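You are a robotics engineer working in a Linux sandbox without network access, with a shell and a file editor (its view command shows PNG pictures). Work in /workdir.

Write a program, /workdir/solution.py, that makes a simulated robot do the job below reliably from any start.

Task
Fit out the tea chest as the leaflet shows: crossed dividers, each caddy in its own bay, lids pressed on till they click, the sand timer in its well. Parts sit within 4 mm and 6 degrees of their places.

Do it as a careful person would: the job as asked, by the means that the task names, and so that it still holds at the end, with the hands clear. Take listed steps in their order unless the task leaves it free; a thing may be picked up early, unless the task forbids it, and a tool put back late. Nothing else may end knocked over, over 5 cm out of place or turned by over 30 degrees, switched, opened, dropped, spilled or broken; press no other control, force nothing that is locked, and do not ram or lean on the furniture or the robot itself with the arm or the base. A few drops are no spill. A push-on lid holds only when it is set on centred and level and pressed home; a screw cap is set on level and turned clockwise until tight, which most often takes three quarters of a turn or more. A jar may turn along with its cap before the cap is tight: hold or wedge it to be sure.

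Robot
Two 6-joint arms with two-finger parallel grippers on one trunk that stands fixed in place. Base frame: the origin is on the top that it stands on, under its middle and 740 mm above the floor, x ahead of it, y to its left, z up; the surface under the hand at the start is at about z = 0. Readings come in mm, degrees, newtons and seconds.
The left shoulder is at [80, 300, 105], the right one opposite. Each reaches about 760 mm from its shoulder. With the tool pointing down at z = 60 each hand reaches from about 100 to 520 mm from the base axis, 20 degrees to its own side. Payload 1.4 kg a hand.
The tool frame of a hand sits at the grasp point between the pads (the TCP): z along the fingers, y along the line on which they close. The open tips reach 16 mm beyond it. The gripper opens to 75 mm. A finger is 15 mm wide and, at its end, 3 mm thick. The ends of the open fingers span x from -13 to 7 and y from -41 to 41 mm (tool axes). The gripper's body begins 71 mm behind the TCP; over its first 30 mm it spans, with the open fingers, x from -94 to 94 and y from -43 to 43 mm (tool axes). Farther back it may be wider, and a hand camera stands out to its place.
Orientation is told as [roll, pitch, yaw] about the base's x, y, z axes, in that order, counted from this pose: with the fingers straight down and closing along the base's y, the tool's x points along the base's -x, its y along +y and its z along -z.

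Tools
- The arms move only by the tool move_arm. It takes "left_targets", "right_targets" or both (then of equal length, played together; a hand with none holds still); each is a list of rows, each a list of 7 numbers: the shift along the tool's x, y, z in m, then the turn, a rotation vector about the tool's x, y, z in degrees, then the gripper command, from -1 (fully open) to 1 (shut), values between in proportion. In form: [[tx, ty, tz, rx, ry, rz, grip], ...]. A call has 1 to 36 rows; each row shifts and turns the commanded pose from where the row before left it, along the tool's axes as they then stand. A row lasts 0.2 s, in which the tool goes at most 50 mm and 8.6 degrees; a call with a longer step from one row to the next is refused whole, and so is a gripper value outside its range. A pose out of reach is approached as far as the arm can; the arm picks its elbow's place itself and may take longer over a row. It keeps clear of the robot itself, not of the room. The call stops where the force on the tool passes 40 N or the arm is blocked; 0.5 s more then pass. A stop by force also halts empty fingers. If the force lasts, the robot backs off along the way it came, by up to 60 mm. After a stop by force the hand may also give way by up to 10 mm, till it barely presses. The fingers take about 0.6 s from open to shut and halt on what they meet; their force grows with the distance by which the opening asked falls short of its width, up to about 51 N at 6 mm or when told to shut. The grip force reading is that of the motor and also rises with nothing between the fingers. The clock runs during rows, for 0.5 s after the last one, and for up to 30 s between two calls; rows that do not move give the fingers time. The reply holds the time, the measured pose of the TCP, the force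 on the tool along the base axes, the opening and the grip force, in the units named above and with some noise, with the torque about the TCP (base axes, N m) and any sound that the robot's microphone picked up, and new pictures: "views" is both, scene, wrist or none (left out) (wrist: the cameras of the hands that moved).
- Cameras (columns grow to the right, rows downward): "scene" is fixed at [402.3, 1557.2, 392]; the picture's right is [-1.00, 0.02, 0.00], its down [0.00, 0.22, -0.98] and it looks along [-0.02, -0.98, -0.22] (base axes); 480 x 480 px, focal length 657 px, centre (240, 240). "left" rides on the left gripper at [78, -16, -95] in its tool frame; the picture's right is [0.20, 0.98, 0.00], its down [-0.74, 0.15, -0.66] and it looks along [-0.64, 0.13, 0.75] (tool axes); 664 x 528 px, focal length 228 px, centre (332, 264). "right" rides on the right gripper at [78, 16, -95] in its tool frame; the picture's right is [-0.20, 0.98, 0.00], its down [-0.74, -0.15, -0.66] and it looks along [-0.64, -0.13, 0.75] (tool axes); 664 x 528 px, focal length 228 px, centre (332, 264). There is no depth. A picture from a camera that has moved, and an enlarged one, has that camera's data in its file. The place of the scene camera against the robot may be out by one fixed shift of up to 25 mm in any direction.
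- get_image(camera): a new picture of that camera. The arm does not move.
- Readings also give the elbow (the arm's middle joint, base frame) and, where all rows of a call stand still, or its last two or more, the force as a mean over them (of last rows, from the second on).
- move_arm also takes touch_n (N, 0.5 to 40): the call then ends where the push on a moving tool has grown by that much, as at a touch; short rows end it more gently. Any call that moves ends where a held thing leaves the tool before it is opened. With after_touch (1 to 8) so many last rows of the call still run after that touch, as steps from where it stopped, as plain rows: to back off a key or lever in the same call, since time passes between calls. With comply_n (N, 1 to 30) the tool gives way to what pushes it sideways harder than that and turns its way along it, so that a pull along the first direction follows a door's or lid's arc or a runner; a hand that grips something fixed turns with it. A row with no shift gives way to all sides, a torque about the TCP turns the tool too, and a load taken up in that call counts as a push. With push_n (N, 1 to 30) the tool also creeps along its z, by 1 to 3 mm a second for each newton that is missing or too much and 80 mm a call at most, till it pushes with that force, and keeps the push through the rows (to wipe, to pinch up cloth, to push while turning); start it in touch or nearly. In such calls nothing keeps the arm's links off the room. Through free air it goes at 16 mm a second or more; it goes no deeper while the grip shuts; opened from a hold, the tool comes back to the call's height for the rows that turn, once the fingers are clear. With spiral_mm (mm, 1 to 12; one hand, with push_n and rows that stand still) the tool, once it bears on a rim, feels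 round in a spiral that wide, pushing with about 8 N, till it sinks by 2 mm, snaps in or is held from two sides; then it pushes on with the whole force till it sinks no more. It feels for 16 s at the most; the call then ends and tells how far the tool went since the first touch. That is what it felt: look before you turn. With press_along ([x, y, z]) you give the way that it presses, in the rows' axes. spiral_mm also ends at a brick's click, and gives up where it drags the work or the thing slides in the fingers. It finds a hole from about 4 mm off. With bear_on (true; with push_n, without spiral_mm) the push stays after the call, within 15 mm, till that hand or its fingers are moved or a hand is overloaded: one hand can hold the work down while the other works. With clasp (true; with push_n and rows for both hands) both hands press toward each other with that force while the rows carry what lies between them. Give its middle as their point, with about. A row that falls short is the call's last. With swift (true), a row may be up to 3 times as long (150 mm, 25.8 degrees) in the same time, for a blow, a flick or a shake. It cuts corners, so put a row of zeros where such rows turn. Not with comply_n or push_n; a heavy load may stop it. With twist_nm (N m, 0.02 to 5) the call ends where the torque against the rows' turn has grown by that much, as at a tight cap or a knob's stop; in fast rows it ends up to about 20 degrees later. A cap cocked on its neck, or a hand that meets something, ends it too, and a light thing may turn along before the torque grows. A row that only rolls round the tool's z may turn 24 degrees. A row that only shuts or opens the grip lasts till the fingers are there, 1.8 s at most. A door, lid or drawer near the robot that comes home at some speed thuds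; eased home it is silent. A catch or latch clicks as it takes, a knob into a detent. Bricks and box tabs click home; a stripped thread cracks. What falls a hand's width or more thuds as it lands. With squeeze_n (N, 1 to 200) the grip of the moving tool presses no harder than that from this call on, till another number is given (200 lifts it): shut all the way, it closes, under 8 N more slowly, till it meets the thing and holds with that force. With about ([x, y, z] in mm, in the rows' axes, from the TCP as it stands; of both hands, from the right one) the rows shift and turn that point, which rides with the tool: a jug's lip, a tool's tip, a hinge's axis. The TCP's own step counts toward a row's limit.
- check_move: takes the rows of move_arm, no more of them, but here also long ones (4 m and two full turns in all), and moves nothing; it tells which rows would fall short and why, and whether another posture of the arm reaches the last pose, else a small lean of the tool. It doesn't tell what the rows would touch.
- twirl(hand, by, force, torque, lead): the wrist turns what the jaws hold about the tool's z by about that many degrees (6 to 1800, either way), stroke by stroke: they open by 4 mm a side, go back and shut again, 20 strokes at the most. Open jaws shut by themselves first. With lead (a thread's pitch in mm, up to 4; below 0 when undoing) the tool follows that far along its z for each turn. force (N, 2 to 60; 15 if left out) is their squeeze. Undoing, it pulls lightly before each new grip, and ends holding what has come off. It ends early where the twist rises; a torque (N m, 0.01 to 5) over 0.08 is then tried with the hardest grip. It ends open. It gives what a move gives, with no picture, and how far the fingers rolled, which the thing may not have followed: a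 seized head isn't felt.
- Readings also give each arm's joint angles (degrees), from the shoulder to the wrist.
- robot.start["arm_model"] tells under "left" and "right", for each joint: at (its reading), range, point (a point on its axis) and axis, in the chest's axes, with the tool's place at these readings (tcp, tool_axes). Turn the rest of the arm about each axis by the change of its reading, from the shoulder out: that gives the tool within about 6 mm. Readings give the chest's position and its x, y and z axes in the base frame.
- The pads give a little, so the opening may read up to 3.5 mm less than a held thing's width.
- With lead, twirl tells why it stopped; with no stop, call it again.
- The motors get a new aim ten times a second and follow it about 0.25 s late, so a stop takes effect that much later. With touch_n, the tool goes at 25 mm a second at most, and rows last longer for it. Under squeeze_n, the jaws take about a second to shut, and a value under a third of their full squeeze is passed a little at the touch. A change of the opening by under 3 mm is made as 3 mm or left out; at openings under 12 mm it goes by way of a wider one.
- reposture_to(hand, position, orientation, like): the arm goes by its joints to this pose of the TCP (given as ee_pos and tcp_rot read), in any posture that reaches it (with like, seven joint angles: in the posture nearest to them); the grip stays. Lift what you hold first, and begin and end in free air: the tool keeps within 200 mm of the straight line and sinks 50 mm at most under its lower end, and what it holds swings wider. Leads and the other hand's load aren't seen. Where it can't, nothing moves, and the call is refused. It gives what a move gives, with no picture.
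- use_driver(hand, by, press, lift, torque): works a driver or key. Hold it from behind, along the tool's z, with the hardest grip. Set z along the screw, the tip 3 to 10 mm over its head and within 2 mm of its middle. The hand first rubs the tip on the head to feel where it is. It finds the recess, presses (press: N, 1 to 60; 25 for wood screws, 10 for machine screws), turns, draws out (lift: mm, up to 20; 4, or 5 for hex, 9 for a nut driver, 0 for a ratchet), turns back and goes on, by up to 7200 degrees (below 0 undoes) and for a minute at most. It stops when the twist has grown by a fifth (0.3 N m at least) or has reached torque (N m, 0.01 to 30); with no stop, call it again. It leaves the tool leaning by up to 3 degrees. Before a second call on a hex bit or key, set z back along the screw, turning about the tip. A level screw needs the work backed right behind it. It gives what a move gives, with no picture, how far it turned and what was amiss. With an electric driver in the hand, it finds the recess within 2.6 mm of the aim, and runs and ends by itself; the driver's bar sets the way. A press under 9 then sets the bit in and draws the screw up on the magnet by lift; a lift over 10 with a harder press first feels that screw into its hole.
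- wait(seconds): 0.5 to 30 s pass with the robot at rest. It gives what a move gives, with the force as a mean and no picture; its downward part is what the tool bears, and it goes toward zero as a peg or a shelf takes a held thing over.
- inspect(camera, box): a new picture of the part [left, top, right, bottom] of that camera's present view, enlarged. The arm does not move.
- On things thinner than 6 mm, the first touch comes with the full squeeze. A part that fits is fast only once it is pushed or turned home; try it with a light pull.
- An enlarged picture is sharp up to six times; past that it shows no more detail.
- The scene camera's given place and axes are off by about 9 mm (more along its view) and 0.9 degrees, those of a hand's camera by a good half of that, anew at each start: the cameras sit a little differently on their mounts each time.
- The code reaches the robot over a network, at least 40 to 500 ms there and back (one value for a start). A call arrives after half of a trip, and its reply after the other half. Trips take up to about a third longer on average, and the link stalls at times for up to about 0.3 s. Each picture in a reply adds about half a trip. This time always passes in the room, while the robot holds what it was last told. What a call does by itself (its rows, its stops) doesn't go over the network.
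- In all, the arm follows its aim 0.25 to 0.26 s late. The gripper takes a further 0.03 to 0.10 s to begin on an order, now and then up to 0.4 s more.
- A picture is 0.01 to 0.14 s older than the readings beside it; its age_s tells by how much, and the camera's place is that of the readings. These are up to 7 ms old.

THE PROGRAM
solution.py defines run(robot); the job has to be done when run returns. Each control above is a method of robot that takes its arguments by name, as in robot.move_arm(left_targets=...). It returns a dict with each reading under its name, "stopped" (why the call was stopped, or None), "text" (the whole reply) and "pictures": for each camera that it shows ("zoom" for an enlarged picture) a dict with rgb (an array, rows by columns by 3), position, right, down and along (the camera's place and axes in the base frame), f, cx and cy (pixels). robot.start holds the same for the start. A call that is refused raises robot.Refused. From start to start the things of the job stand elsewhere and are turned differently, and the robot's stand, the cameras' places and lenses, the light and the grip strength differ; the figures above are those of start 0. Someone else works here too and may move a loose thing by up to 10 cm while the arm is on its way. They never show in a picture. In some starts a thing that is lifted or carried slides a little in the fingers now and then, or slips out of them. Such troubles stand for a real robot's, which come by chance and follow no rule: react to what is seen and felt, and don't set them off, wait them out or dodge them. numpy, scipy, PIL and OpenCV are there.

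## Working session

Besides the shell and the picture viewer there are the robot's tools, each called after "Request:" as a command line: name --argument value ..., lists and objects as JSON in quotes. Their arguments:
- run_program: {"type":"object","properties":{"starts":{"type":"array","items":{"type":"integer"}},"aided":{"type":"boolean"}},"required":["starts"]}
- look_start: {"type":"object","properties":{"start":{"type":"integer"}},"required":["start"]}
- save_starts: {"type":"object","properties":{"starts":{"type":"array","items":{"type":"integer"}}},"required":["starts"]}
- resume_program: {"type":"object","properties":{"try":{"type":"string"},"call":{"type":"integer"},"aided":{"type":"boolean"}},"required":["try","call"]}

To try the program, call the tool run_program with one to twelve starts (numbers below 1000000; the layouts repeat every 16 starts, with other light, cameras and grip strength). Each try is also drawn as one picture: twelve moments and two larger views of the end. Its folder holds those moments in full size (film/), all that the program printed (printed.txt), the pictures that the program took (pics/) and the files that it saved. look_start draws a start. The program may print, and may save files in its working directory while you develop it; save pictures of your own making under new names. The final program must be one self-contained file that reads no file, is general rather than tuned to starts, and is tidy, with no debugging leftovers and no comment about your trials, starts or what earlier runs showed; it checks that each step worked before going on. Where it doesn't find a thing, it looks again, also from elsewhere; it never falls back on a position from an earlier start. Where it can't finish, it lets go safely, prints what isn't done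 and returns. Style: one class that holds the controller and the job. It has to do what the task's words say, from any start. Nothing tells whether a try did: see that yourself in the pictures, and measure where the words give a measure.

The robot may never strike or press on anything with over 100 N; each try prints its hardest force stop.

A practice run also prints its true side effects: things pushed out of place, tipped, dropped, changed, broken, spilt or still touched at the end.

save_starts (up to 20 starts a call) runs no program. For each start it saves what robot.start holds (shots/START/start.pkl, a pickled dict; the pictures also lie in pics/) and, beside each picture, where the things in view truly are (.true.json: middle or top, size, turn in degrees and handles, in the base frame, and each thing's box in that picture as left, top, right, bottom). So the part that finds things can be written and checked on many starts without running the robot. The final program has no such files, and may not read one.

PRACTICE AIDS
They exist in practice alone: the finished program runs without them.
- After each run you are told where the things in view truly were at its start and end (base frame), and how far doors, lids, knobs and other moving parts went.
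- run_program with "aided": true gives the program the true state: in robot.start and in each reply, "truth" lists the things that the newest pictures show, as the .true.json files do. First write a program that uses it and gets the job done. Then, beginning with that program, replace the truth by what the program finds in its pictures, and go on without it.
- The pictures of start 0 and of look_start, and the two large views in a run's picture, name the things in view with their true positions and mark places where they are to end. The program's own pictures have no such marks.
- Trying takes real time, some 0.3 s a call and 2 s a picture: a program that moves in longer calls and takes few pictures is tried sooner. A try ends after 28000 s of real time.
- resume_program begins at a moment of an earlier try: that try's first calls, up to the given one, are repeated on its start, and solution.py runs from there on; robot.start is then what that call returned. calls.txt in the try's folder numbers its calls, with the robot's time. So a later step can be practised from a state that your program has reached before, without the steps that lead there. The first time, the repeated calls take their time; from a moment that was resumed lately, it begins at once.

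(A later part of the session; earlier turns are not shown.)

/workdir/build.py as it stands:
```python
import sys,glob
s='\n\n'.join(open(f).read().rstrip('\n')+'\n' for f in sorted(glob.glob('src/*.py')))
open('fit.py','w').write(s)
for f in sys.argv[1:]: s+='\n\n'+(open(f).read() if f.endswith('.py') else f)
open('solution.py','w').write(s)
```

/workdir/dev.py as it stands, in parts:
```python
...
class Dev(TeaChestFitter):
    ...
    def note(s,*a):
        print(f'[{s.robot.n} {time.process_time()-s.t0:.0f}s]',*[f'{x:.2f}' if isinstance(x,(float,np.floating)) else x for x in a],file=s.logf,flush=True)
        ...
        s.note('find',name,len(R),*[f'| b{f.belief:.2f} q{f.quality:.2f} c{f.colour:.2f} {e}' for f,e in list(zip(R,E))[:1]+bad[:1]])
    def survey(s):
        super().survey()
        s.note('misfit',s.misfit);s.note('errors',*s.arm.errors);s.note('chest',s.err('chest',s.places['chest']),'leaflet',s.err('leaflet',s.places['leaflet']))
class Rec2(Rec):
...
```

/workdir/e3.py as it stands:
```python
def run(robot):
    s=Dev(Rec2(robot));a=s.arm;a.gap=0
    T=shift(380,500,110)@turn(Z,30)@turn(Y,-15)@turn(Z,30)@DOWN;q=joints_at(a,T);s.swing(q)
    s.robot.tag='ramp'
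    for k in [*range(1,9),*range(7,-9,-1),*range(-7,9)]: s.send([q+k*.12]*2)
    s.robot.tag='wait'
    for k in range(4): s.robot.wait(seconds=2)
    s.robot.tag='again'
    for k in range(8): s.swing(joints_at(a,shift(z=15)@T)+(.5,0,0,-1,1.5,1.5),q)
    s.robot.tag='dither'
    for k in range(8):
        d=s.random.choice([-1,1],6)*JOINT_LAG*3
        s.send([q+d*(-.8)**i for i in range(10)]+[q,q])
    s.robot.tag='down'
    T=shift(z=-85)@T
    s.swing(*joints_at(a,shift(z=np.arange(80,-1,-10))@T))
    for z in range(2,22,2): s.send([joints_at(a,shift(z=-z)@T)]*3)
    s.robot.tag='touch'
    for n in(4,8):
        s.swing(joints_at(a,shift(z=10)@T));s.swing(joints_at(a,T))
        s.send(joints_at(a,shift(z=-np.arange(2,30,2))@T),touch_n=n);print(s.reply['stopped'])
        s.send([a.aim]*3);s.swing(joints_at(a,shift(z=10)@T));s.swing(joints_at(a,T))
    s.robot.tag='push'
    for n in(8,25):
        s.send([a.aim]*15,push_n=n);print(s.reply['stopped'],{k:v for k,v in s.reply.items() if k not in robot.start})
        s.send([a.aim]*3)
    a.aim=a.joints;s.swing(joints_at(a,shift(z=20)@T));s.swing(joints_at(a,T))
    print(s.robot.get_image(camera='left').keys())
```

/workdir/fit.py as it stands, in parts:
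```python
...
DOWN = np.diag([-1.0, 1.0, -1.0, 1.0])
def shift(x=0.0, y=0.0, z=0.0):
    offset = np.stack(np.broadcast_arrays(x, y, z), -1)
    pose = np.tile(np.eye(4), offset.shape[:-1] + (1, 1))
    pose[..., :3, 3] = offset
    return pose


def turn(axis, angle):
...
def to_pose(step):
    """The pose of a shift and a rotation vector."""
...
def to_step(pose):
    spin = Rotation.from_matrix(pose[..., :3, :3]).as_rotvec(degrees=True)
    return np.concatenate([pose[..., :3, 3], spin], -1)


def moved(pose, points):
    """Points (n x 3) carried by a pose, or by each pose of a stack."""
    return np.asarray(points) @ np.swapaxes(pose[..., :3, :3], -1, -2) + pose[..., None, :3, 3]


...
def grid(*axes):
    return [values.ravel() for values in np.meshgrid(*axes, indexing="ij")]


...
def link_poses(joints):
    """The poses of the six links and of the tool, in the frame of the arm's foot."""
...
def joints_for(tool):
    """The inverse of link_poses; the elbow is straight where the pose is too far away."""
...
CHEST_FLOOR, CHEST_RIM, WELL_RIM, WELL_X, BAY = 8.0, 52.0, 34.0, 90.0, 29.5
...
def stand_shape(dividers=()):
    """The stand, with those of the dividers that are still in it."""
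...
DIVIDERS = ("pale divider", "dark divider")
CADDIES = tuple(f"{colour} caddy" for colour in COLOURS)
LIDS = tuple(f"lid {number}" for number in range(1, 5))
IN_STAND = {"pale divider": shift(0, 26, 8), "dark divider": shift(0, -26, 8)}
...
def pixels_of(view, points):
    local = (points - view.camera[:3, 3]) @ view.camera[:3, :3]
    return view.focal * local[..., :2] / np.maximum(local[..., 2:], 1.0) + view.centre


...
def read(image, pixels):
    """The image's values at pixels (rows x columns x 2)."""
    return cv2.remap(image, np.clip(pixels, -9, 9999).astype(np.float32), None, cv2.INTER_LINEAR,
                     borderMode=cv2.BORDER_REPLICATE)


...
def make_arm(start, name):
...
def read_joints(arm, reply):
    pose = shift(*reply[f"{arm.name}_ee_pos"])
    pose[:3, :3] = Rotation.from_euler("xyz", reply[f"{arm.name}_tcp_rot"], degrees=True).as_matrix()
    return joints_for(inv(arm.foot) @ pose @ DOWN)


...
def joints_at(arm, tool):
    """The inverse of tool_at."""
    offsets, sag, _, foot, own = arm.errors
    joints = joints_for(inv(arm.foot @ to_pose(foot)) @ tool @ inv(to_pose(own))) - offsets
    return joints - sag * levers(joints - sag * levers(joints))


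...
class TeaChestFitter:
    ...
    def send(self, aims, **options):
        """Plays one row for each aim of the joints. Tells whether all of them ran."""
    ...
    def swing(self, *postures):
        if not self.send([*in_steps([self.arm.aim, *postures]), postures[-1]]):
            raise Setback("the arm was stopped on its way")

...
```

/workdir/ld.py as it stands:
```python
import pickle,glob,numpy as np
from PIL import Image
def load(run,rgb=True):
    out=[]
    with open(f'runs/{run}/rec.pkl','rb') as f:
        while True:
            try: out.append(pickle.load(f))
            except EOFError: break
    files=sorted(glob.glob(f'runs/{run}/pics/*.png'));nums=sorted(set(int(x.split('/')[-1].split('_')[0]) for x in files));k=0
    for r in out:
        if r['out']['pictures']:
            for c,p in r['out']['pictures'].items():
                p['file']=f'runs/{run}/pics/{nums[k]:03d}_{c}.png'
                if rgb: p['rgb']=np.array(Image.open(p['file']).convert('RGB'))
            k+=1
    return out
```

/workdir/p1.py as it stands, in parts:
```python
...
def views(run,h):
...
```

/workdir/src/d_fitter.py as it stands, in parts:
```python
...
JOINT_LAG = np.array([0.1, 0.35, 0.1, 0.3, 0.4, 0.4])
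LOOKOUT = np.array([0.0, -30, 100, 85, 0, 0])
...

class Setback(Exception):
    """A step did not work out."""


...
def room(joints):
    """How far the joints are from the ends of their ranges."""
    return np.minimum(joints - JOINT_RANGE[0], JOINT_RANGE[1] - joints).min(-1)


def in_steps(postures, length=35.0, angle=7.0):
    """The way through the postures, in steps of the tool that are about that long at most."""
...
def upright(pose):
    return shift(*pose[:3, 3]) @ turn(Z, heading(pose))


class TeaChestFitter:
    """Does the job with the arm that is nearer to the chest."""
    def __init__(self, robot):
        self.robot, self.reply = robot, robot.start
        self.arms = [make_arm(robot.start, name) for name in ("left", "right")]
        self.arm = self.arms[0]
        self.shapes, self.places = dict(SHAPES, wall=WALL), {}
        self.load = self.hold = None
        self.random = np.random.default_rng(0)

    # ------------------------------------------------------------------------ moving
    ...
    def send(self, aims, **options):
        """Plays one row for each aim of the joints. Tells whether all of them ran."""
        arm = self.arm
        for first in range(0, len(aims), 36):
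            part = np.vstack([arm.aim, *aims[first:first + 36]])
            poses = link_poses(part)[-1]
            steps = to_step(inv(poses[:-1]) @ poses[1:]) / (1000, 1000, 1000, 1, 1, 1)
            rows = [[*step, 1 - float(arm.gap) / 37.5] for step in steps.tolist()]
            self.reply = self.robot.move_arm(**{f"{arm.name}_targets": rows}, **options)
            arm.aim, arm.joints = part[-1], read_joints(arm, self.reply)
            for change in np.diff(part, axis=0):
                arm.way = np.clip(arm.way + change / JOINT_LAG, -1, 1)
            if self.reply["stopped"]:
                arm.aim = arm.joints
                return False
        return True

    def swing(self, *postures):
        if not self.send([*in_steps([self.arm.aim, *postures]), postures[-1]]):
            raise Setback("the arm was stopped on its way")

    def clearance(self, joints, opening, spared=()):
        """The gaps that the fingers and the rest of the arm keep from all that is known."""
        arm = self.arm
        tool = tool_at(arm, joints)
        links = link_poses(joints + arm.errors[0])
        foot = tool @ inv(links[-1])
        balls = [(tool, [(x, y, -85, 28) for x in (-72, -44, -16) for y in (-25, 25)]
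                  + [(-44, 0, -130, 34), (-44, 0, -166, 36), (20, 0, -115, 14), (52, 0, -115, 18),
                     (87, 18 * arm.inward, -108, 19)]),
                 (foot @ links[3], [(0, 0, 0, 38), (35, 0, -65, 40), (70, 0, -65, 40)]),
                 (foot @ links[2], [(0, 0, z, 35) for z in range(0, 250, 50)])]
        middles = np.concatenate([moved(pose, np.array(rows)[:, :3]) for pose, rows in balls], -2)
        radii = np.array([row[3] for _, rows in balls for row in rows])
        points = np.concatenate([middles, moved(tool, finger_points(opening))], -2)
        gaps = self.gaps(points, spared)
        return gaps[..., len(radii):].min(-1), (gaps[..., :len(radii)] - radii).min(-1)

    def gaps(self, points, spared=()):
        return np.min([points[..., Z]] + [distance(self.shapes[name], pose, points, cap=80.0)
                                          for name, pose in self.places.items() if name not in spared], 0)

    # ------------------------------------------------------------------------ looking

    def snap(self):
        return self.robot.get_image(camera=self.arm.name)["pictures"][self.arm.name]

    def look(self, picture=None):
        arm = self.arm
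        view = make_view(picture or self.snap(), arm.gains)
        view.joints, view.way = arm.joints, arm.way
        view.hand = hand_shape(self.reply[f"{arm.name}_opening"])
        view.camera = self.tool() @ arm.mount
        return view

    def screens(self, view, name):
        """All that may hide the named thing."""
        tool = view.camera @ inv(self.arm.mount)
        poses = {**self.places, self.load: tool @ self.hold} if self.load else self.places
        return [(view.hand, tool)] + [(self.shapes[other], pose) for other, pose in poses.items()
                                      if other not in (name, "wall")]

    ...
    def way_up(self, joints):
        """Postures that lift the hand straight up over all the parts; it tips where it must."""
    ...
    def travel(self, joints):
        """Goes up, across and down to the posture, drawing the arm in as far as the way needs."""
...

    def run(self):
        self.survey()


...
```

```bash
cd /workdir; cat > trace.py <<'E'
from fit import *
from ld import load
import sys
np.set_printoptions(suppress=True,linewidth=200,precision=2,floatmode='fixed')
R=load(sys.argv[1],False);h=sys.argv[2];a=make_arm(R[0]['out'],h);C=link_poses(a.aim)[-1]
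f=lambda v,p=1:' '.join(f'{x:.{p}f}' for x in v)
for r in R[1:]:
    o=r['out']
    if h+'_ee_pos' not in o: continue
    for row in r['args'].get(h+'_targets',[]): C=C@to_pose(np.array(row[:6])*[1000,1000,1000,1,1,1])
    q=read_joints(a,o)
    if r['tag']=='ramp' and r['n']%2: continue
    print(r['n'],r['tag'],f(q-joints_for(C),2),'|',f(o[h+'_ee_pos']-(a.foot@C)[:3,3]),'|',*([o[h+'_ee_pos'][2],f(o.get(h+'_mean force',o[h+'_wrist_force']))] if r['tag'] in('down','touch','push') else []))
E
python trace.py 010_start13 left
```

```text
1 None 0.06 -0.03 0.16 0.55 0.43 -0.68 | -3.8 -0.1 -1.0 |
2 ramp 0.02 0.04 -0.24 0.38 0.31 -0.59 | -1.4 0.8 0.6 |
4 ramp -0.13 -0.28 0.22 0.14 0.11 -0.37 | -1.2 -1.2 0.6 |
6 ramp -0.12 -0.08 -0.14 0.02 -0.13 -0.62 | 0.6 -0.4 1.1 |
8 ramp -0.18 -0.07 -0.10 -0.09 -0.28 -0.49 | 1.4 -1.0 0.9 |
10 ramp -0.12 -0.10 0.08 -0.07 -0.09 -0.26 | 0.3 -0.8 0.2 |
12 ramp -0.09 0.04 -0.03 0.14 0.06 -0.04 | -0.2 -0.6 -0.2 |
14 ramp 0.06 0.26 -0.21 0.38 0.28 0.15 | -1.1 0.6 -0.8 |
16 ramp -0.04 0.31 -0.22 0.48 0.47 0.38 | -1.2 0.2 -1.2 |
18 ramp 0.05 0.13 0.08 0.20 0.40 0.31 | -1.6 0.4 -1.4 |
20 ramp 0.04 0.39 -0.19 0.45 0.50 0.36 | -1.5 0.7 -1.9 |
22 ramp -0.00 0.18 0.07 0.14 0.49 0.40 | -1.2 0.5 -1.7 |
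24 ramp 0.10 0.19 -0.15 0.38 0.51 0.22 | -1.8 1.2 -0.8 |
26 ramp -0.04 0.10 0.03 0.29 0.52 0.26 | -1.6 0.2 -1.1 |
28 ramp -0.17 -0.05 0.15 0.05 0.30 0.06 | -0.5 -0.8 -0.5 |
30 ramp -0.06 -0.06 0.01 -0.20 0.01 -0.19 | 0.8 0.2 0.4 |
32 ramp 0.05 -0.30 0.17 -0.50 -0.16 -0.35 | 0.9 0.8 1.3 |
34 ramp -0.13 -0.02 -0.17 -0.23 -0.23 -0.38 | 2.0 -0.1 1.1 |
36 ramp -0.18 -0.21 -0.00 -0.33 -0.04 -0.37 | 1.6 -0.1 1.4 |
38 ramp -0.13 -0.17 -0.17 -0.30 -0.29 -0.34 | 2.3 -0.1 2.0 |
40 ramp -0.16 -0.20 0.27 -0.41 -0.19 -0.33 | 1.1 -0.9 0.1 |
42 wait -0.26 -0.28 0.15 -0.53 -0.23 -0.46 | 2.3 -0.8 1.2 |
43 wait -0.26 -0.28 0.15 -0.53 -0.23 -0.46 | 2.3 -0.8 1.2 |
44 wait -0.26 -0.28 0.15 -0.53 -0.23 -0.46 | 2.3 -0.8 1.2 |
45 wait -0.26 -0.28 0.15 -0.53 -0.23 -0.46 | 2.3 -0.8 1.2 |
46 again 0.03 0.12 0.06 0.39 0.75 0.41 | -2.6 0.7 -1.4 |
47 again 0.19 0.15 -0.05 0.43 0.42 0.37 | -2.4 1.0 -1.0 |
48 again 0.08 -0.03 0.20 0.41 0.29 0.39 | -2.6 -0.5 -1.0 |
49 again -0.00 -0.07 0.57 -0.06 0.49 0.44 | -2.3 -0.3 -2.4 |
50 again -0.10 -0.06 0.25 0.21 0.39 0.44 | -1.6 -0.9 -1.0 |
51 again -0.18 -0.09 0.40 -0.00 0.43 0.41 | -1.2 -1.1 -1.5 |
52 again -0.24 -0.01 0.13 0.33 0.52 0.57 | -1.2 -1.4 -0.8 |
53 again -0.20 -0.01 -0.06 0.60 0.49 0.65 | -1.5 -1.5 0.0 |
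54 dither -0.09 0.13 -0.12 -0.00 0.20 0.21 | 0.6 0.2 -0.3 |
55 dither -0.09 0.29 -0.27 0.12 0.24 0.22 | 0.6 0.4 -0.6 |
56 dither -0.15 0.07 -0.16 0.14 0.28 0.17 | 0.3 -0.2 0.2 |
57 dither -0.10 0.04 0.32 0.05 0.27 -0.04 | -1.4 -0.8 -1.9 |
58 dither -0.20 -0.11 0.24 -0.17 0.30 0.11 | 0.0 -0.6 -0.5 |
59 dither -0.00 -0.11 0.19 0.11 0.09 0.15 | -1.1 -0.6 -0.3 |
60 dither -0.08 0.06 0.06 -0.15 0.05 0.00 | 0.5 -0.1 -0.6 |
61 dither -0.02 0.26 -0.00 0.06 0.09 -0.02 | -0.3 -0.0 -1.7 |
62 down -0.08 0.12 -0.28 0.39 0.10 -0.17 | -0.2 -0.3 0.3 | 25.3 -0.2 0.8 1.5
63 down -0.05 0.10 -0.53 0.53 0.07 -0.11 | 0.5 0.3 1.5 | 24.5 0.1 0.1 0.9
64 down -0.01 -0.07 -0.24 0.41 0.06 -0.15 | -0.4 -0.0 1.3 | 22.3 -0.3 -0.5 1.1
65 down -0.00 0.04 -0.35 0.46 0.15 -0.15 | -0.3 0.4 1.1 | 20.1 -0.1 0.1 1.0
66 down 0.05 0.12 -0.54 0.57 0.13 -0.21 | -0.1 1.0 1.4 | 18.4 0.2 -0.1 1.1
67 down 0.11 -0.04 -0.24 0.38 0.05 -0.17 | -0.7 0.7 1.1 | 16.1 -0.2 0.1 0.8
68 down 0.09 0.02 -0.32 0.45 0.15 -0.15 | -0.7 0.9 1.1 | 14.1 0.3 -0.1 0.9
69 down 0.14 -0.09 -0.27 0.60 0.09 -0.18 | -1.4 0.6 1.5 | 12.5 -0.1 -0.1 1.1
70 down 0.04 -0.16 -0.30 0.60 0.14 -0.19 | -0.9 0.3 2.0 | 11.0 0.1 -0.1 0.9
71 down 0.05 0.02 -0.35 0.48 0.13 -0.21 | -0.5 0.7 1.2 | 8.2 -0.4 -0.1 0.7
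72 down 0.13 0.09 -0.43 0.44 0.05 -0.18 | -0.2 1.2 1.1 | 6.1 -0.0 -0.2 0.9
73 touch 0.15 0.43 0.13 -0.64 0.15 -0.13 | 0.3 2.1 -3.1 | 31.9 -0.1 -0.3 -0.5
74 touch 0.19 0.04 -0.55 0.75 0.11 -0.14 | -1.0 1.3 1.9 | 26.9 -0.4 -0.5 0.5
75 touch 0.25 0.04 -0.59 0.79 0.09 -0.20 | -1.0 1.8 2.0 | -1.0 -0.1 -0.1 1.8
76 touch 0.23 0.04 -0.57 0.68 0.14 -0.19 | -0.7 2.0 1.9 | -1.1 0.2 0.0 1.1
77 touch 0.18 0.65 -0.52 -0.12 0.10 -0.15 | 1.2 2.8 -1.7 | 33.3 -0.3 -0.3 -1.0
78 touch 0.26 0.16 -0.91 0.99 0.09 -0.21 | -0.6 2.2 2.7 | 27.7 0.0 0.0 1.7
79 touch 0.24 0.71 -0.55 -0.05 0.04 -0.19 | 0.9 2.9 -1.9 | 33.1 0.4 0.0 -2.2
80 touch 0.20 0.10 -0.74 0.96 0.06 -0.14 | -0.9 1.3 2.3 | 27.3 0.9 0.8 0.8
81 touch 0.28 0.02 -0.67 0.89 0.08 -0.22 | -1.0 2.0 2.4 | -0.6 0.5 -0.1 1.5
82 touch 0.26 0.05 -0.71 0.81 0.13 -0.21 | -0.6 2.3 2.4 | -0.6 -0.1 0.0 0.6
83 touch 0.20 0.63 -0.44 -0.18 0.10 -0.17 | 1.0 2.8 -1.9 | 33.1 -0.7 -0.5 -1.7
84 touch 0.21 -0.01 -0.62 0.87 0.10 -0.16 | -1.1 1.4 2.5 | 27.5 0.6 -0.6 1.4
85 push 0.04 6.67 1.08 -7.51 0.09 -0.19 | 10.5 8.3 -44.2 | -19.2 0.0 -0.2 0.9
86 push 0.10 6.65 1.24 -7.65 0.08 -0.24 | 10.0 8.4 -44.7 | -19.7 -0.7 -0.0 0.5
87 push -0.12 19.58 0.15 -19.36 0.13 -0.21 | 27.0 18.8 -121.8 | -96.8 -1.2 -0.6 0.7
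88 push -0.13 19.60 0.13 -19.35 0.14 -0.21 | 27.1 18.8 -121.8 | -96.8 -1.1 -0.5 0.5
89 push -0.08 9.56 16.66 -26.19 0.21 -0.26 | 29.1 21.2 -126.2 | 40.4 -0.4 0.2 -0.3
90 push -0.22 11.07 13.80 -24.49 0.25 -0.29 | 27.8 19.3 -121.9 | 24.7 1.1 0.6 0.6
```

```bash
cd /workdir; python - <<'E'
s=open('e3.py').read()
a=s.index("    s.robot.tag='ramp'");b=s.index("    s.robot.tag='down'")
s=s[:a]+"""    s.robot.tag='still'
    for k in range(6): s.send([q]*5)
    s.robot.tag='tiny'
    for k in range(6): s.send([q+.01*(k+1)])
"""+s[b:]
s=s.replace("range(2,22,2)","range(6,27,3)").replace("    print(s.robot.get_image(camera='left').keys())\n","""    s.send([a.aim]*3,push_n=10,spiral_mm=2);print(s.reply['stopped'],{k:v for k,v in s.reply.items() if k not in robot.start})
    a.aim=a.joints;s.swing(joints_at(a,shift(z=20)@T))
""").replace(",{k:v for k,v in s.reply.items() if k not in robot.start})\n        s.send",")\n        s.send")
open('e3.py','w').write(s)
E
python build.py dev.py e3.py
```

```text
(no output)
```

Request:
run_program --starts '[0]' --aided true

```text
start 0: the program ran to its end; ended at 71 s after 41 calls; force stops 0; side effects: none; picture: runs/011_start0/film.png
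truly, at the start (base frame, mm): tea chest middle [379.0, 189.0, 26.0], turned -127.0 degrees; pale divider middle [559.0, 328.0, 30.0], turned -56.0 degrees; dark divider middle [516.0, 299.0, 30.0], turned -56.0 degrees; tea caddy middle [247.0, 308.0, 37.0], turned -170.0 degrees; tea caddy middle [174.0, 206.0, 37.0], turned 58.0 degrees; tea caddy middle [267.0, -2.0, 37.0], turned -145.0 degrees; tea caddy middle [213.0, 93.0, 37.0], turned 163.0 degrees; sand timer middle [136.0, -17.0, 39.0], turned 28.0 degrees; caddy lid middle [349.0, 409.0, 14.0], turned -52.0 degrees; caddy lid middle [642.0, 593.0, 14.0], turned 68.0 degrees; caddy lid middle [486.0, 459.0, 14.0], turned 160.0 degrees; caddy lid middle [465.0, 578.0, 14.0], turned -58.0 degrees; divider stand middle [537.0, 314.0, 10.0], turned -146.0 degrees; leaflet middle [603.0, 70.0, 133.0], turned -124.0 degrees
truly, at the end (base frame, mm): tea chest middle [379.0, 189.0, 26.0], turned -127.0 degrees; pale divider middle [559.0, 328.0, 30.0], turned -56.0 degrees; dark divider middle [516.0, 299.0, 30.0], turned -56.0 degrees; tea caddy middle [247.0, 308.0, 37.0], turned -170.0 degrees; tea caddy middle [174.0, 206.0, 37.0], turned 58.0 degrees; tea caddy middle [267.0, -2.0, 37.0], turned -145.0 degrees; tea caddy middle [213.0, 93.0, 37.0], turned 163.0 degrees; sand timer middle [136.0, -17.0, 39.0], turned 28.0 degrees; caddy lid middle [349.0, 409.0, 14.0], turned -52.0 degrees; caddy lid middle [642.0, 593.0, 14.0], turned 68.0 degrees; caddy lid middle [486.0, 459.0, 14.0], turned 160.0 degrees; caddy lid middle [465.0, 578.0, 14.0], turned -58.0 degrees; divider stand middle [537.0, 314.0, 10.0], turned -146.0 degrees; leaflet middle [603.0, 70.0, 133.0], turned -124.0 degrees
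stopped in row 6 (left hand): the force on the tool changed by as much as was asked; the commanded pose now lies on the row's line, as far along as the tool got
stopped in row 8 (left hand): the force on the tool changed by as much as was asked; the commanded pose now lies on the row's line, as far along as the tool got
None
None
None {'left_mean force': [-2.41, -0.37, 8.79], 'right_mean force': [-0.14, -0.02, -0.06], "left joints allow a turn about the tool's z of": [150.0, -90.0], 'the left tool went since the first touch': [0.1, 0.0, 0.0]}
```

```bash
cd /workdir; python trace.py 011_start0 left; tail -3 runs/011_start0/calls.txt | cut -c1-200
```

```text
1 None -0.07 0.49 -0.56 0.88 0.49 -0.64 | -2.0 0.3 -0.9 |
2 still -0.11 0.48 -0.55 0.78 0.56 -0.51 | -1.6 0.4 -0.9 |
3 still -0.07 0.44 -0.49 0.72 0.46 -0.55 | -1.6 0.4 -0.9 |
4 still -0.07 0.44 -0.49 0.72 0.46 -0.55 | -1.6 0.4 -0.9 |
5 still -0.07 0.44 -0.49 0.72 0.46 -0.55 | -1.6 0.4 -0.9 |
6 still -0.07 0.44 -0.49 0.72 0.46 -0.55 | -1.6 0.4 -0.9 |
7 still -0.07 0.44 -0.49 0.72 0.46 -0.55 | -1.6 0.4 -0.9 |
8 tiny 0.07 0.30 -0.19 0.53 0.44 -0.61 | -2.5 0.9 -1.4 |
9 tiny 0.06 0.32 -0.23 0.53 0.45 -0.52 | -2.3 0.9 -1.3 |
10 tiny -0.07 0.30 -0.20 0.40 0.46 -0.62 | -1.6 0.5 -1.2 |
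11 tiny 0.06 0.26 -0.14 0.43 0.43 -0.56 | -2.2 0.9 -1.3 |
12 tiny 0.05 0.28 -0.19 0.43 0.42 -0.57 | -2.0 1.0 -1.2 |
13 tiny 0.04 0.27 -0.20 0.42 0.41 -0.58 | -1.9 0.9 -1.1 |
14 down -0.11 -0.11 -0.27 0.62 0.48 -0.45 | -1.4 0.2 1.5 | 26.5 -0.1 0.0 0.8
15 down -0.09 -0.09 -0.19 0.51 0.47 -0.47 | -1.5 0.3 1.0 | 20.0 -0.5 0.4 0.9
16 down -0.11 -0.17 -0.37 0.86 0.44 -0.44 | -1.6 -0.1 2.2 | 18.2 -0.7 0.2 3.9
17 down -0.04 -0.35 -0.70 1.37 0.42 -0.51 | -1.8 0.3 4.6 | 17.6 -1.0 0.6 11.9
18 down -0.02 -0.54 -0.92 1.83 0.28 -0.51 | -1.9 -0.1 6.6 | 16.6 -2.1 0.8 19.2
19 down -0.04 -0.89 -0.99 2.15 0.33 -0.51 | -2.2 -0.3 8.9 | 15.9 -3.5 0.7 24.2
20 down 0.01 -1.05 -0.96 2.47 0.23 -0.54 | -3.2 -0.9 9.7 | 13.7 -4.4 0.6 28.0
21 down 0.04 -1.13 -1.03 2.93 0.19 -0.53 | -4.3 -1.6 10.3 | 11.3 -4.4 0.4 28.4
22 touch -0.10 0.66 -0.09 -0.55 0.24 -0.47 | 1.3 1.4 -3.6 | 31.4 0.6 1.0 -1.4
23 touch 0.01 0.03 -0.22 0.43 0.25 -0.46 | -1.2 0.5 0.5 | 25.5 -0.7 -0.5 1.3
24 touch -0.05 -1.85 -2.70 4.92 0.29 -0.49 | -1.9 -0.3 21.4 | 18.4 -0.6 -0.6 1.6
25 touch -0.02 -1.91 -2.65 4.89 0.19 -0.52 | -1.9 -0.4 21.6 | 18.6 -0.6 0.6 1.7
26 touch 0.02 -1.32 -2.70 3.87 0.41 -0.68 | -0.3 2.0 18.7 | 32.3 -0.3 -0.1 -1.4
27 touch 0.08 -2.14 -2.62 4.93 0.36 -0.71 | -3.0 0.4 22.9 | 26.5 0.0 -0.3 0.2
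28 touch 0.06 -1.67 -2.40 3.92 0.43 -0.62 | -1.6 1.4 19.5 | 33.1 0.3 -0.4 -1.9
29 touch 0.10 -2.10 -2.82 4.99 0.43 -0.64 | -2.5 1.1 23.5 | 27.1 -0.5 0.4 0.6
30 touch 0.06 -4.18 -4.75 9.05 0.28 -0.69 | -2.2 0.5 43.0 | 18.6 -1.7 -1.4 1.1
31 touch 0.22 -4.18 -4.79 9.05 0.20 -0.65 | -2.4 1.3 43.2 | 18.8 -2.1 -1.3 0.5
32 touch 0.13 -3.08 -5.49 8.61 0.31 -0.44 | -0.5 2.1 40.2 | 32.2 -0.5 -0.2 -1.0
33 touch 0.18 -3.95 -5.10 9.41 0.26 -0.46 | -3.1 0.6 43.3 | 25.3 0.9 0.1 0.5
34 push 0.15 -2.95 -4.81 8.08 0.17 -0.43 | -0.8 1.7 36.3 | 18.3 -1.2 0.4 8.4
35 push 0.15 -2.95 -4.81 8.08 0.17 -0.43 | -0.8 1.7 36.3 | 18.3 -1.5 0.3 8.7
36 push 0.20 -2.61 -4.70 7.90 0.04 -0.44 | -1.1 1.4 33.8 | 15.8 -4.5 0.4 24.0
37 push 0.20 -2.61 -4.70 7.90 0.04 -0.44 | -1.1 1.4 33.8 | 15.8 -4.0 0.5 25.7
38 push 0.33 -0.31 -4.97 5.45 -0.24 -0.26 | 3.9 4.8 22.4 | 33.6 -0.1 0.3 -0.6
39 push 0.35 -1.44 -4.66 7.37 -0.23 -0.28 | -1.6 1.1 26.7 | 17.9 -1.5 2.0 11.1
40 push 0.33 -1.41 -4.67 7.29 -0.33 -0.85 | -1.4 1.2 26.6 | 17.8 -2.4 -0.4 8.8
41 push 0.56 -0.19 -5.01 5.09 -0.70 -0.96 | 4.2 5.9 22.2 | 40.6 0.4 0.8 -1.0
39 53.4 s move_arm
40 70.2 s move_arm
41 71.1 s move_arm
```

```bash
cd /workdir; python - <<'E'
s=open('src/d_fitter.py').read()
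a=s.index('            arm.aim, arm.joints = part[-1]');b=s.index('    def clearance(')
s=s[:a]+'''            for change in np.diff(part, axis=0):
                arm.way = np.clip(arm.way + change / JOINT_LAG, -1, 1)
            arm.joints = read_joints(arm, self.reply)
            arm.aim = arm.joints + JOINT_LAG * arm.way
            if self.reply["stopped"]:
                return False
        return True

    def swing(self, *postures):
        if not self.send([*in_steps([self.arm.aim, *postures]), postures[-1]]):
            raise Setback("the arm was stopped on its way")

    def glide(self, tool, pace=15.0, **options):
        """Moves the tool straight to the pose, with the aim ahead by what friction holds back."""
        arm, start = self.arm, self.tool()
        step = to_step(inv(start) @ tool)
        count = 1 + int(max(norm(step[:3]) / pace, norm(step[3:]) / 5))
        path = joints_at(arm, start @ to_pose(np.linspace(0 * step, step, count + 1)))
        way, aims = arm.way, []
        for before, after in zip(path, path[1:]):
            way = np.clip(way + (after - before) / 0.15, -1, 1)
            aims.append(after + (JOINT_LAG - arm.errors[2]) * way)
        return self.send(aims + aims[-1:], **options)

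    def set_gap(self, gap, **options):
        """Opens or shuts the fingers and gives the opening that they reach."""
        self.arm.gap = gap
        self.send([self.arm.aim] * 3, **options)
        return self.opening()

    def opening(self):
        return self.reply[f"{self.arm.name}_opening"]

    def press(self, force, **options):
        """Pushes straight down with that force, then eases off."""
        down = (-self.tool()[Z, :3]).tolist()
        self.send([self.arm.aim] * 8, push_n=force, press_along=down, **options)
        reply = self.reply
        self.glide(shift(z=force / 4) @ self.tool())
        return reply

'''+s[b:]
s=s.replace('''    def screens(self, view, name):''','''    def look_at(self, *parts, margin=15.0):
        """An enlarged view of some things (name and pose each)."""
        whole = SimpleNamespace(**{**vars(self.arm.views[0]), "camera": self.tool() @ self.arm.mount})
        points = np.vstack([moved(pose, self.shapes[name].corners) for name, pose in parts])
        pixels = pixels_of(whole, np.vstack([points + step for step in margin * np.r_[np.eye(3), -np.eye(3)]]))
        low, high = np.clip([pixels.min(0), pixels.max(0)], 0, whole.size)
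        half = whole.size * max(*(high - low) / whole.size, 0.25) / 2
        middle = np.clip((low + high) / 2, half, whole.size - half)
        box = [round(value) for value in (*middle - half, *middle + half)]
        return self.look(self.robot.inspect(camera=self.arm.name, box=box)["pictures"]["zoom"])

    def screens(self, view, name):''')
s=s.replace('''class Setback(''','''

def handling(width, offset, height, depth, headings, symmetry, gap, squeeze, rise):
    """How a kind of part is taken.

    The fingers close on it offset from its middle at that height, depth along the tool, from
    one of so many headings. It looks the same in symmetry turns. It goes rise deep into its seat.
    """
    tilt, around = grid((0, 8, 15, 22, 30, 37, 44, 50), np.arange(headings) * 360 / headings)
    grasps = turn(Z, around) @ shift(offset, 0, height) @ turn(Y, -tilt) @ DOWN @ shift(z=-depth)
    return SimpleNamespace(width=width, grasps=grasps, tilt=tilt, headings=headings, gap=gap, rise=rise,
                           turns=turn(Z, np.arange(symmetry) * 360 / symmetry), squeeze=squeeze)


HANDLING = {**dict.fromkeys(DIVIDERS, handling(6, 24, 33, 8, 2, 2, gap=32, squeeze=40, rise=44)),
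            **dict.fromkeys(CADDIES, handling(50, 0, 66, 8, 24, 24, gap=75, squeeze=25, rise=44)),
            **dict.fromkeys(LIDS, handling(16, 0, 21.5, 10, 24, 24, gap=40, squeeze=35, rise=6)),
            "sand timer": handling(28, 0, 71, 8, 24, 24, gap=55, squeeze=18, rise=26)}
SEATS = {"pale divider": shift(z=CHEST_FLOOR), "dark divider": shift(z=CHEST_FLOOR) @ turn(Z, 90),
         **{name: shift(x * BAY, y * BAY, CHEST_FLOOR)
            for name, (x, y) in zip(CADDIES, ((-1, 1), (1, 1), (-1, -1), (1, -1)))},
         **dict.fromkeys(LIDS, shift(z=69)), "sand timer": shift(WELL_X, 0, CHEST_FLOOR)}


class Setback(''').replace("0.08)\n\n\n\n\ndef handling","0.08)\n\n\ndef handling")
s=s.replace("        self.load = self.hold = None\n","        self.load = self.hold = None\n        self.carriers = {}\n")
a=s.index('    def run(self):')
s=s[:a]+'''    # ------------------------------------------------------------------------ planning

    def strain(self, tools, gap, spared):
        """How awkward tool poses are for the arm; over 100 where they cannot be taken."""
        joints = joints_at(self.arm, tools)
        free = room(joints)
        costs = 0.01 * abs(joints[..., 5]) + 0.03 * abs(joints[..., 4]) + 0.2 * np.maximum(10 - free, 0)
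        costs[free < 0] += 1000
        if (free >= 0).any():
            fingers, body = self.clearance(joints[free >= 0], gap, spared)
            costs[free >= 0] += (np.maximum(5 - fingers, 0) + 0.2 * np.maximum(25 - body, 0)
                                 + 100 * ((fingers < -1) | (body < 4)))
        return costs

    def pick_strain(self, name, pose):
        kind = HANDLING[name]
        tools = pose @ kind.grasps
        stages = np.array([tools @ shift(z=-35), tools, shift(z=16) @ tools])
        return self.strain(stages, kind.gap, [name]).max(0) + 0.08 * abs(kind.tilt - 15)

    def put_strain(self, name, tools):
        kind = HANDLING[name]
        return self.strain(np.array([tools, shift(z=kind.rise + 12) @ tools]), kind.width + 3, [name]).max(0)

    def choose_grasp(self, name, goal):
        kind = HANDLING[name]
        pick = self.pick_strain(name, self.places[name])
        put = self.put_strain(name, goal @ kind.grasps)
        put = put.reshape(-1, len(kind.turns), kind.headings // len(kind.turns))
        total = pick + np.broadcast_to(put.min(1, keepdims=True), put.shape).ravel()
        self.note('plan', name, pick.min(), put.min(), total.min(), kind.tilt[total.argmin()])
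        return kind.grasps[total.argmin()]

    # ------------------------------------------------------------------------ handling

    def set_place(self, name, pose):
        """Notes a thing's pose; what it carries goes along."""
        change = pose @ inv(self.places[name])
        self.places[name] = pose
        for rider, carrier in self.carriers.items():
            if carrier == name:
                self.set_place(rider, change @ self.places[rider])

    def locate(self, name, doubt, view=None):
        """Measures anew a thing that is about where it is thought to be."""
        pose, shape = self.places[name], self.shapes[name]
        view = view or self.look_at((name, pose), margin=6 + 3 * doubt)
        spread = (doubt, doubt, 0.6 * doubt, 0.4, 0.4, 0.01 if shape.drums else 0.4 * doubt)
        found = self.fit(view, name, pose, pose @ shift(z=shape.height), spread)
        if found.quality < 0.6:
            return False
        top = found.pose @ shift(z=shape.height)
        self.set_place(name, upright(top) @ shift(z=-shape.height))
        return True

    def measure_hold(self, view, doubt):
        tool = self.tool()
        found = self.fit(view, self.load, tool @ self.hold, tool @ shift(z=8),
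                         (doubt, 0.3, doubt, 0.5, 1.5 * doubt, 0.4))
        if found.quality < 0.5:
            raise Setback(f"the {self.load} is not seen in the fingers")
        self.hold = inv(tool) @ found.pose

    def pick(self, name, goal):
        kind = HANDLING[name]
        grasp = self.choose_grasp(name, goal)
        self.arm.gap = kind.gap
        self.travel(self.way_up(joints_at(self.arm, self.places[name] @ grasp @ shift(z=-35)))[-1])
        base = self.carriers.get(name, name)
        self.locate(base, 5)
        self.swing(*self.way_up(joints_at(self.arm, self.places[name] @ grasp @ shift(z=-35)))[::-1])
        self.locate(base, 2)
        self.glide(self.places[name] @ grasp @ shift(z=-25))
        self.glide(self.places[name] @ grasp, touch_n=8)
        self.locate(name, 1)
        self.glide(self.places[name] @ grasp)
        opening = self.set_gap(0, squeeze_n=kind.squeeze)
        self.note('closed', opening, self.reply[self.arm.name + '_grasp_force'])
        self.load, self.hold = name, inv(self.tool()) @ self.places.pop(name)
        self.hold[Y, 3] -= moved(self.hold, [grasp[:3, 3]])[0, Y]
        self.carriers.pop(name, None)
        self.glide(shift(z=18) @ self.tool(), pace=6)
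        self.measure_hold(self.look_at((name, self.tool() @ self.hold)), 1.5)

    def put(self, name, base):
        kind = HANDLING[name]
        seats = SEATS[name] @ kind.turns
        seat = seats[self.put_strain(name, self.places[base] @ seats @ inv(self.hold)).argmin()]

        def above(height):
            return shift(z=height) @ self.places[base] @ seat @ inv(self.hold)

        self.travel(joints_at(self.arm, above(kind.rise + 14)))
        self.measure_hold(self.look_at((name, self.tool() @ self.hold)), 1.5)
        self.locate(base, 3)
        for attempt in range(6):
            self.glide(above(kind.rise + 4))
            view = self.look_at((name, self.tool() @ self.hold), (name, self.places[base] @ seat), margin=20)
            self.measure_hold(view, 0.7)
            self.locate(base, 1, view)
            for _ in range(4):
                self.glide(above(kind.rise + 2))
                miss = to_step(inv(self.places[base] @ seat) @ self.tool() @ self.hold)
                self.note('miss', miss)
                if norm(miss[:2]) < 0.4:
                    break
            self.glide(above(-3), pace=4, touch_n=6)
            miss = to_step(inv(self.places[base] @ seat) @ self.tool() @ self.hold)
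            self.note('down', miss, self.reply["stopped"])
            if miss[Z] < 4:
                break
        reply = self.press(28 if name in LIDS else 6)
        self.note('pressed', to_step(inv(self.places[base] @ seat) @ self.tool() @ self.hold))
        self.set_gap(kind.width + 5)
        self.places[name], self.carriers[name] = self.places[base] @ seat, base
        self.load = None
        self.glide(shift(z=30) @ self.tool(), pace=8)
        view = self.look_at((name, self.places[name]), (base, self.places[base]))
        self.locate(base, 2, view)
        self.locate(name, 2, view)
        self.note('sits', to_step(inv(self.places[base] @ seat) @ self.places[name]))

    def run(self):
        self.survey()
        self.shapes["stand"] = stand_shape()
        for name in DIVIDERS:
            self.places[name], self.carriers[name] = self.places["stand"] @ IN_STAND[name], "stand"
        for name, base in (*product(DIVIDERS + CADDIES, ["chest"]), *zip(LIDS, CADDIES), ("sand timer", "chest")):
            self.pick(name, self.places[base] @ SEATS[name])
            self.put(name, base)
        self.travel(LOOKOUT)


def run(robot):
    TeaChestFitter(robot).run()
'''
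open('src/d_fitter.py','w').write(s)
s=open('dev.py').read()
s=s.replace('''    def survey(s):
        super().survey()
''','''    verbose=False
    def fit(s,view,name,pose,pivot,spread):
        f=super().fit(view,name,pose,pivot,spread)
        if s.verbose:
            s.note(' fit',name,f'q{f.quality:.2f} c{f.colour:.2f} sh{f.share:.2f}',to_step(inv(pivot)@f.pose@inv(pose)@pivot).round(1))
            if not hasattr(view,'im'): view.im=np.clip(view.rgb*1.4,0,255).astype('u1')[...,::-1].copy();view.n=s.robot.n
            if f.share:
                for a in pixels_of(view,f.edges.points): cv2.circle(view.im,(int(a[0]+.5),int(a[1]+.5)),1,(0,255,0) if name!=s.load else (255,0,255),-1)
            cv2.imwrite(f'o{view.n:04d}.jpg',view.im)
        return f
    def send(s,aims,**k):
        r=super().send(aims,**k)
        x={a:b for a,b in s.reply.items() if a not in s.robot.start and 'mean force' not in a and 'joints allow' not in a}
        if x or (s.reply['stopped'] and 'as much as was asked' not in s.reply['stopped']): s.note('REPLY',s.reply['stopped'],x)
        return r
    def survey(s):
        super().survey();s.verbose=True
''')
open('dev.py','w').write(s)
E
python build.py dev.py
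```

```text
(no output)
```

Request:
run_program --starts '[0]' --aided true

```text
start 0: the program ran to its end; ended at 455 s after 332 calls; force stops 0; side effects: none; picture: runs/012_start0/film.png
truly, at the start (base frame, mm): tea chest middle [379.0, 189.0, 26.0], turned -127.0 degrees; pale divider middle [559.0, 328.0, 30.0], turned -56.0 degrees; dark divider middle [516.0, 299.0, 30.0], turned -56.0 degrees; tea caddy middle [247.0, 308.0, 37.0], turned -170.0 degrees; tea caddy middle [174.0, 206.0, 37.0], turned 58.0 degrees; tea caddy middle [267.0, -2.0, 37.0], turned -145.0 degrees; tea caddy middle [213.0, 93.0, 37.0], turned 163.0 degrees; sand timer middle [136.0, -17.0, 39.0], turned 28.0 degrees; caddy lid middle [349.0, 409.0, 14.0], turned -52.0 degrees; caddy lid middle [642.0, 593.0, 14.0], turned 68.0 degrees; caddy lid middle [486.0, 459.0, 14.0], turned 160.0 degrees; caddy lid middle [465.0, 578.0, 14.0], turned -58.0 degrees; divider stand middle [537.0, 314.0, 10.0], turned -146.0 degrees; leaflet middle [603.0, 70.0, 133.0], turned -124.0 degrees
truly, at the end (base frame, mm): tea chest middle [380.0, 189.0, 26.0], turned -127.0 degrees; pale divider middle [393.0, 208.0, 31.0], turned 53.0 degrees; dark divider middle [393.0, 207.0, 31.0], turned -37.0 degrees; tea caddy middle [433.0, 214.0, 46.0], turned 153.0 degrees; tea caddy middle [398.0, 166.0, 46.0], turned 67.0 degrees; tea caddy middle [386.0, 249.0, 46.0], turned -92.0 degrees; tea caddy middle [351.0, 203.0, 46.0], turned 141.0 degrees; sand timer middle [339.0, 136.0, 48.0], turned 67.0 degrees; caddy lid middle [433.0, 214.0, 90.0], turned -75.0 degrees; caddy lid middle [351.0, 203.0, 90.0], turned 18.0 degrees; caddy lid middle [398.0,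 166.0, 90.0], turned 123.0 degrees; caddy lid middle [386.0, 249.0, 90.0], turned -94.0 degrees; divider stand middle [538.0, 314.0, 10.0], turned -146.0 degrees
```

```bash
cd /workdir; tail -n +15 runs/012*/log.txt | cut -c1-130 | head -90
```

```text
[39 16s] plan pale divider 1.97 0.62 3.24 22
[41 17s]  fit stand q0.91 c1.00 sh0.46 [ 0.9  0.3 -0.2  0.2 -0.1 -0.1]
[43 17s]  fit stand q0.87 c0.82 sh0.58 [ 0.1 -1.1  0.5  0.   0.2  0.1]
[46 17s]  fit pale divider q0.97 c0.44 sh0.84 [-1.   0.3  0.1  0.1  0.  -0. ]
[48 17s] closed 5.00 51.10
[50 17s]  fit pale divider q0.93 c0.47 sh0.70 [ 0.5  0.1 -1.  -0.4  0.  -0. ]
[52 17s]  fit pale divider q0.99 c0.69 sh0.70 [-0.3 -0.1 -0.4  0.  -0.3  0.1]
[53 17s]  fit chest q0.94 c0.80 sh0.63 [ 0.7  0.   0.7 -0.1  0.1 -0.1]
[55 17s]  fit pale divider q0.98 c0.69 sh0.70 [-0.  -0.  -0.1  0.  -0.   0. ]
[55 17s]  fit chest q0.95 c0.79 sh0.63 [-0.2  0.4 -0.1 -0.1  0.2  0.1]
[56 17s] miss [ 1.45 -0.56 44.53 -0.05  0.07  0.24]
[57 17s] miss [-0.22 -1.2  47.04 -0.03  0.11  0.05]
[58 17s] miss [-0.75  0.52 45.78 -0.26  0.12  0.06]
[59 17s] miss [-0.38 -0.91 45.02 -0.08 -0.1  -0.08]
[60 17s] REPLY stopped in row 14 (left hand): the force on the tool changed by as much as was asked; the commanded pose now lies o
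[60 17s] down [ 0.91  0.09  1.33  0.32 -0.21 -0.04] stopped in row 14 (left hand): the force on the tool changed by as much as was
[62 17s] pressed [ 1.68 -0.01  2.03  0.21 -0.36  0.06]
[65 17s]  fit chest q0.93 c0.79 sh0.62 [-1.4  0.7  0.4  0.2  0.3  0.1]
[65 17s]  fit pale divider q0.96 c0.57 sh0.58 [ 0.3  0.5  1.2 -0.3 -0.   0.1]
[65 17s] sits [0.26 0.48 1.16 0.   0.   0.13]
[65 17s] plan dark divider 0.91 0.28 1.27 15
[67 17s]  fit stand q0.89 c0.99 sh0.86 [-1.9  3.  -0.6  0.2  0.   0.4]
[69 17s]  fit stand q0.81 c0.99 sh0.83 [ 0.1 -0.6  0.5  0.1  0.2 -0. ]
[72 17s]  fit dark divider q0.97 c0.40 sh0.76 [ 1.2 -0.6 -0.5  0.   0.  -0.4]
[74 17s] closed 5.00 51.00
[76 17s]  fit dark divider q0.95 c0.48 sh0.71 [ 0.2 -0.1 -0.4 -0.  -0.3 -0.3]
[78 18s]  fit dark divider q0.94 c0.41 sh0.71 [ 0.1 -0.  -0.1  0.1  0.1 -0.1]
[79 18s]  fit chest q0.99 c0.95 sh0.74 [ 0.7 -1.7 -0.4 -0.2 -0.1 -0.1]
[81 18s]  fit dark divider q0.92 c0.37 sh0.71 [-0. -0. -0.  0. -0.  0.]
[81 18s]  fit chest q0.98 c0.91 sh0.60 [ 0.7  0.7 -0.1 -0.  -0.  -0.1]
[82 18s] miss [ 0.45  0.12 46.52  0.24  0.11  0.12]
[83 18s] miss [-0.03  0.36 46.09 -0.1  -0.16  0.18]
[84 18s] REPLY stopped in row 4 (left hand): the force on the tool changed by as much as was asked; the commanded pose now lies on
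[84 18s] down [ 0.48 -0.32 42.68 -0.11 -0.58  0.06] stopped in row 4 (left hand): the force on the tool changed by as much as was 
[86 18s]  fit dark divider q0.94 c0.41 sh0.71 [-0.1  0.1 -0.3  0.1  0.5 -0. ]
[86 18s]  fit chest q0.98 c0.90 sh0.60 [-0.4  1.1 -0.3 -0.1 -0.   0. ]
[87 18s] miss [-2.64 -0.01 47.33  0.02  0.05  0.01]
[88 18s] miss [-0.09  0.52 43.8  -0.04  0.04  0.05]
[89 18s] miss [ 2.08  0.42 46.71  0.17 -0.34 -0.2 ]
[90 18s] miss [-0.26  0.25 46.3  -0.02 -0.   -0.02]
[91 18s] REPLY stopped in row 4 (left hand): the force on the tool changed by as much as was asked; the commanded pose now lies on
[91 18s] down [-0.15  0.99 42.98  0.04 -0.23  0.17] stopped in row 4 (left hand): the force on the tool changed by as much as was 
[93 18s]  fit dark divider q0.95 c0.38 sh0.71 [-0.1  0.  -0.3  0.1  0.2  0. ]
[93 18s]  fit chest q0.98 c0.90 sh0.60 [ 0.  -0.3 -0.1 -0.1  0.1 -0. ]
[94 18s] miss [-1.03 -0.42 47.64  0.05 -0.14  0.09]
[95 18s] miss [ 0.31  0.01 44.76 -0.04  0.15  0.01]
[96 18s] REPLY stopped in row 13 (left hand): the force on the tool changed by as much as was asked; the commanded pose now lies o
[96 18s] down [-0.01 -0.62  1.45 -0.05  0.28 -0.17] stopped in row 13 (left hand): the force on the tool changed by as much as was
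[98 18s] pressed [ 0.52 -0.7   1.56 -0.01  0.17 -0.17]
[101 18s]  fit chest q0.99 c0.86 sh0.69 [ 0.   0.3  0.7  0.1  0.  -0. ]
[101 18s]  fit dark divider q0.98 c0.51 sh0.39 [ 0.  -0.   0.5 -0.1  0.   0.1]
[101 18s] sits [ 0.   -0.02  0.49  0.    0.    0.06]
[101 18s] plan red caddy 0.49 0.10 0.59 15
[103 18s]  fit red caddy q0.92 c0.43 sh1.00 [1.6 2.3 0.7 0.  0.3 0. ]
[105 18s]  fit red caddy q0.92 c0.41 sh1.00 [-0.2 -0.2  0.2  0.1  0.3  0. ]
[108 18s]  fit red caddy q0.91 c0.35 sh1.00 [ 0.7  0.1  0.4 -0.1  0.4 -0. ]
[110 18s] closed 49.00 25.10
[112 19s]  fit red caddy q0.86 c0.37 sh0.90 [-1.2  0.2  1.   0.2 -0.4 -0. ]
[114 19s]  fit red caddy q0.89 c0.43 sh0.89 [-0.1  0.   0.1  0.1 -0.  -0. ]
[115 19s]  fit chest q0.93 c0.97 sh0.44 [-0.2 -1.8 -0.1 -0.1  0.   0.2]
[117 19s]  fit red caddy q0.89 c0.41 sh0.89 [-0.1  0.   0.1  0.1  0.  -0. ]
[117 19s]  fit chest q0.97 c0.96 sh0.20 [-0.5  0.  -0.1 -0.1  0.   0.1]
[118 19s] miss [ 0.67 -0.09 44.37  0.02  0.15 -0.19]
[119 19s] miss [ 2.65  1.77 47.08  0.18 -0.41 -0.18]
[120 19s] miss [ 0.   -0.74 45.71 -0.07 -0.08  0.47]
[121 19s] miss [-0.32  0.76 46.35 -0.03  0.03 -0.01]
[122 19s] REPLY stopped in row 4 (left hand): the force on the tool changed by as much as was asked; the commanded pose now lies o
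[122 19s] down [-2.24 -0.94 41.47 -0.16  0.22 -0.39] stopped in row 4 (left hand): the force on the tool changed by as much as was
[124 19s]  fit red caddy q0.89 c0.42 sh0.88 [ 0.  -0.  -0.1 -0.1  0.7  0. ]
[124 19s]  fit chest q0.96 c0.93 sh0.20 [ 0.3  1.1 -0.6 -0.1  0.1 -0.2]
[125 19s] miss [-0.16 -0.24 48.14  0.11  0.07 -0.14]
[126 19s] REPLY stopped in row 14 (left hand): the force on the tool changed by as much as was asked; the commanded pose now lies 
[126 19s] down [-0.53  0.72 -0.97  0.09  0.07  0.11] stopped in row 14 (left hand): the force on the tool changed by as much as wa
[128 19s] pressed [-0.01  1.24 -0.32  0.1  -0.17  0.19]
[131 19s]  fit chest q0.92 c0.97 sh0.41 [ 0.3  0.4  0.8 -0.2  0.1  0. ]
[131 19s]  fit red caddy q0.95 c0.61 sh0.72 [-1.2 -0.6 -0.1 -0.   0.1 -0. ]
[131 19s] sits [-1.23 -0.6  -0.06  0.    0.   -0.  ]
[131 19s] plan green caddy 0.76 0.63 1.50 15
[133 19s]  fit green caddy q0.88 c0.62 sh1.00 [ 1.6 -0.1 -0.2 -0.  -0.4 -0. ]
[135 19s]  fit green caddy q0.91 c0.62 sh1.00 [ 0.1  0.5  1.  -0.   0.3 -0. ]
[138 19s]  fit green caddy q0.90 c0.57 sh1.00 [ 0.4 -0.4  0.4 -0.   0.4 -0. ]
[140 19s] closed 49.00 25.40
[142 19s]  fit green caddy q0.84 c0.56 sh0.89 [-0.5  0.2  0.5  0.1 -0.1 -0. ]
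[144 20s]  fit green caddy q0.88 c0.50 sh0.88 [ 0.2  0.2 -0.1 -0.5  0.1  0.1]
[145 20s]  fit chest q0.83 c0.67 sh0.64 [-0.1 -1.9 -0.4 -0.2  0.1  0.1]
[147 20s]  fit green caddy q0.89 c0.46 sh0.88 [-0.   0.1  0.  -0.   0.  -0. ]
[147 20s]  fit chest q0.95 c0.80 sh0.24 [-0.4 -0.1  0.5  0.  -0.   0.1]
[148 20s] miss [ 0.92 -0.12 45.78 -0.09 -0.2   0.04]
[149 20s] miss [ 0.48 -0.98 45.46 -0.24 -0.09 -0.06]
[150 20s] miss [-0.9  -0.04 45.67 -0.16  0.27 -0.05]
```

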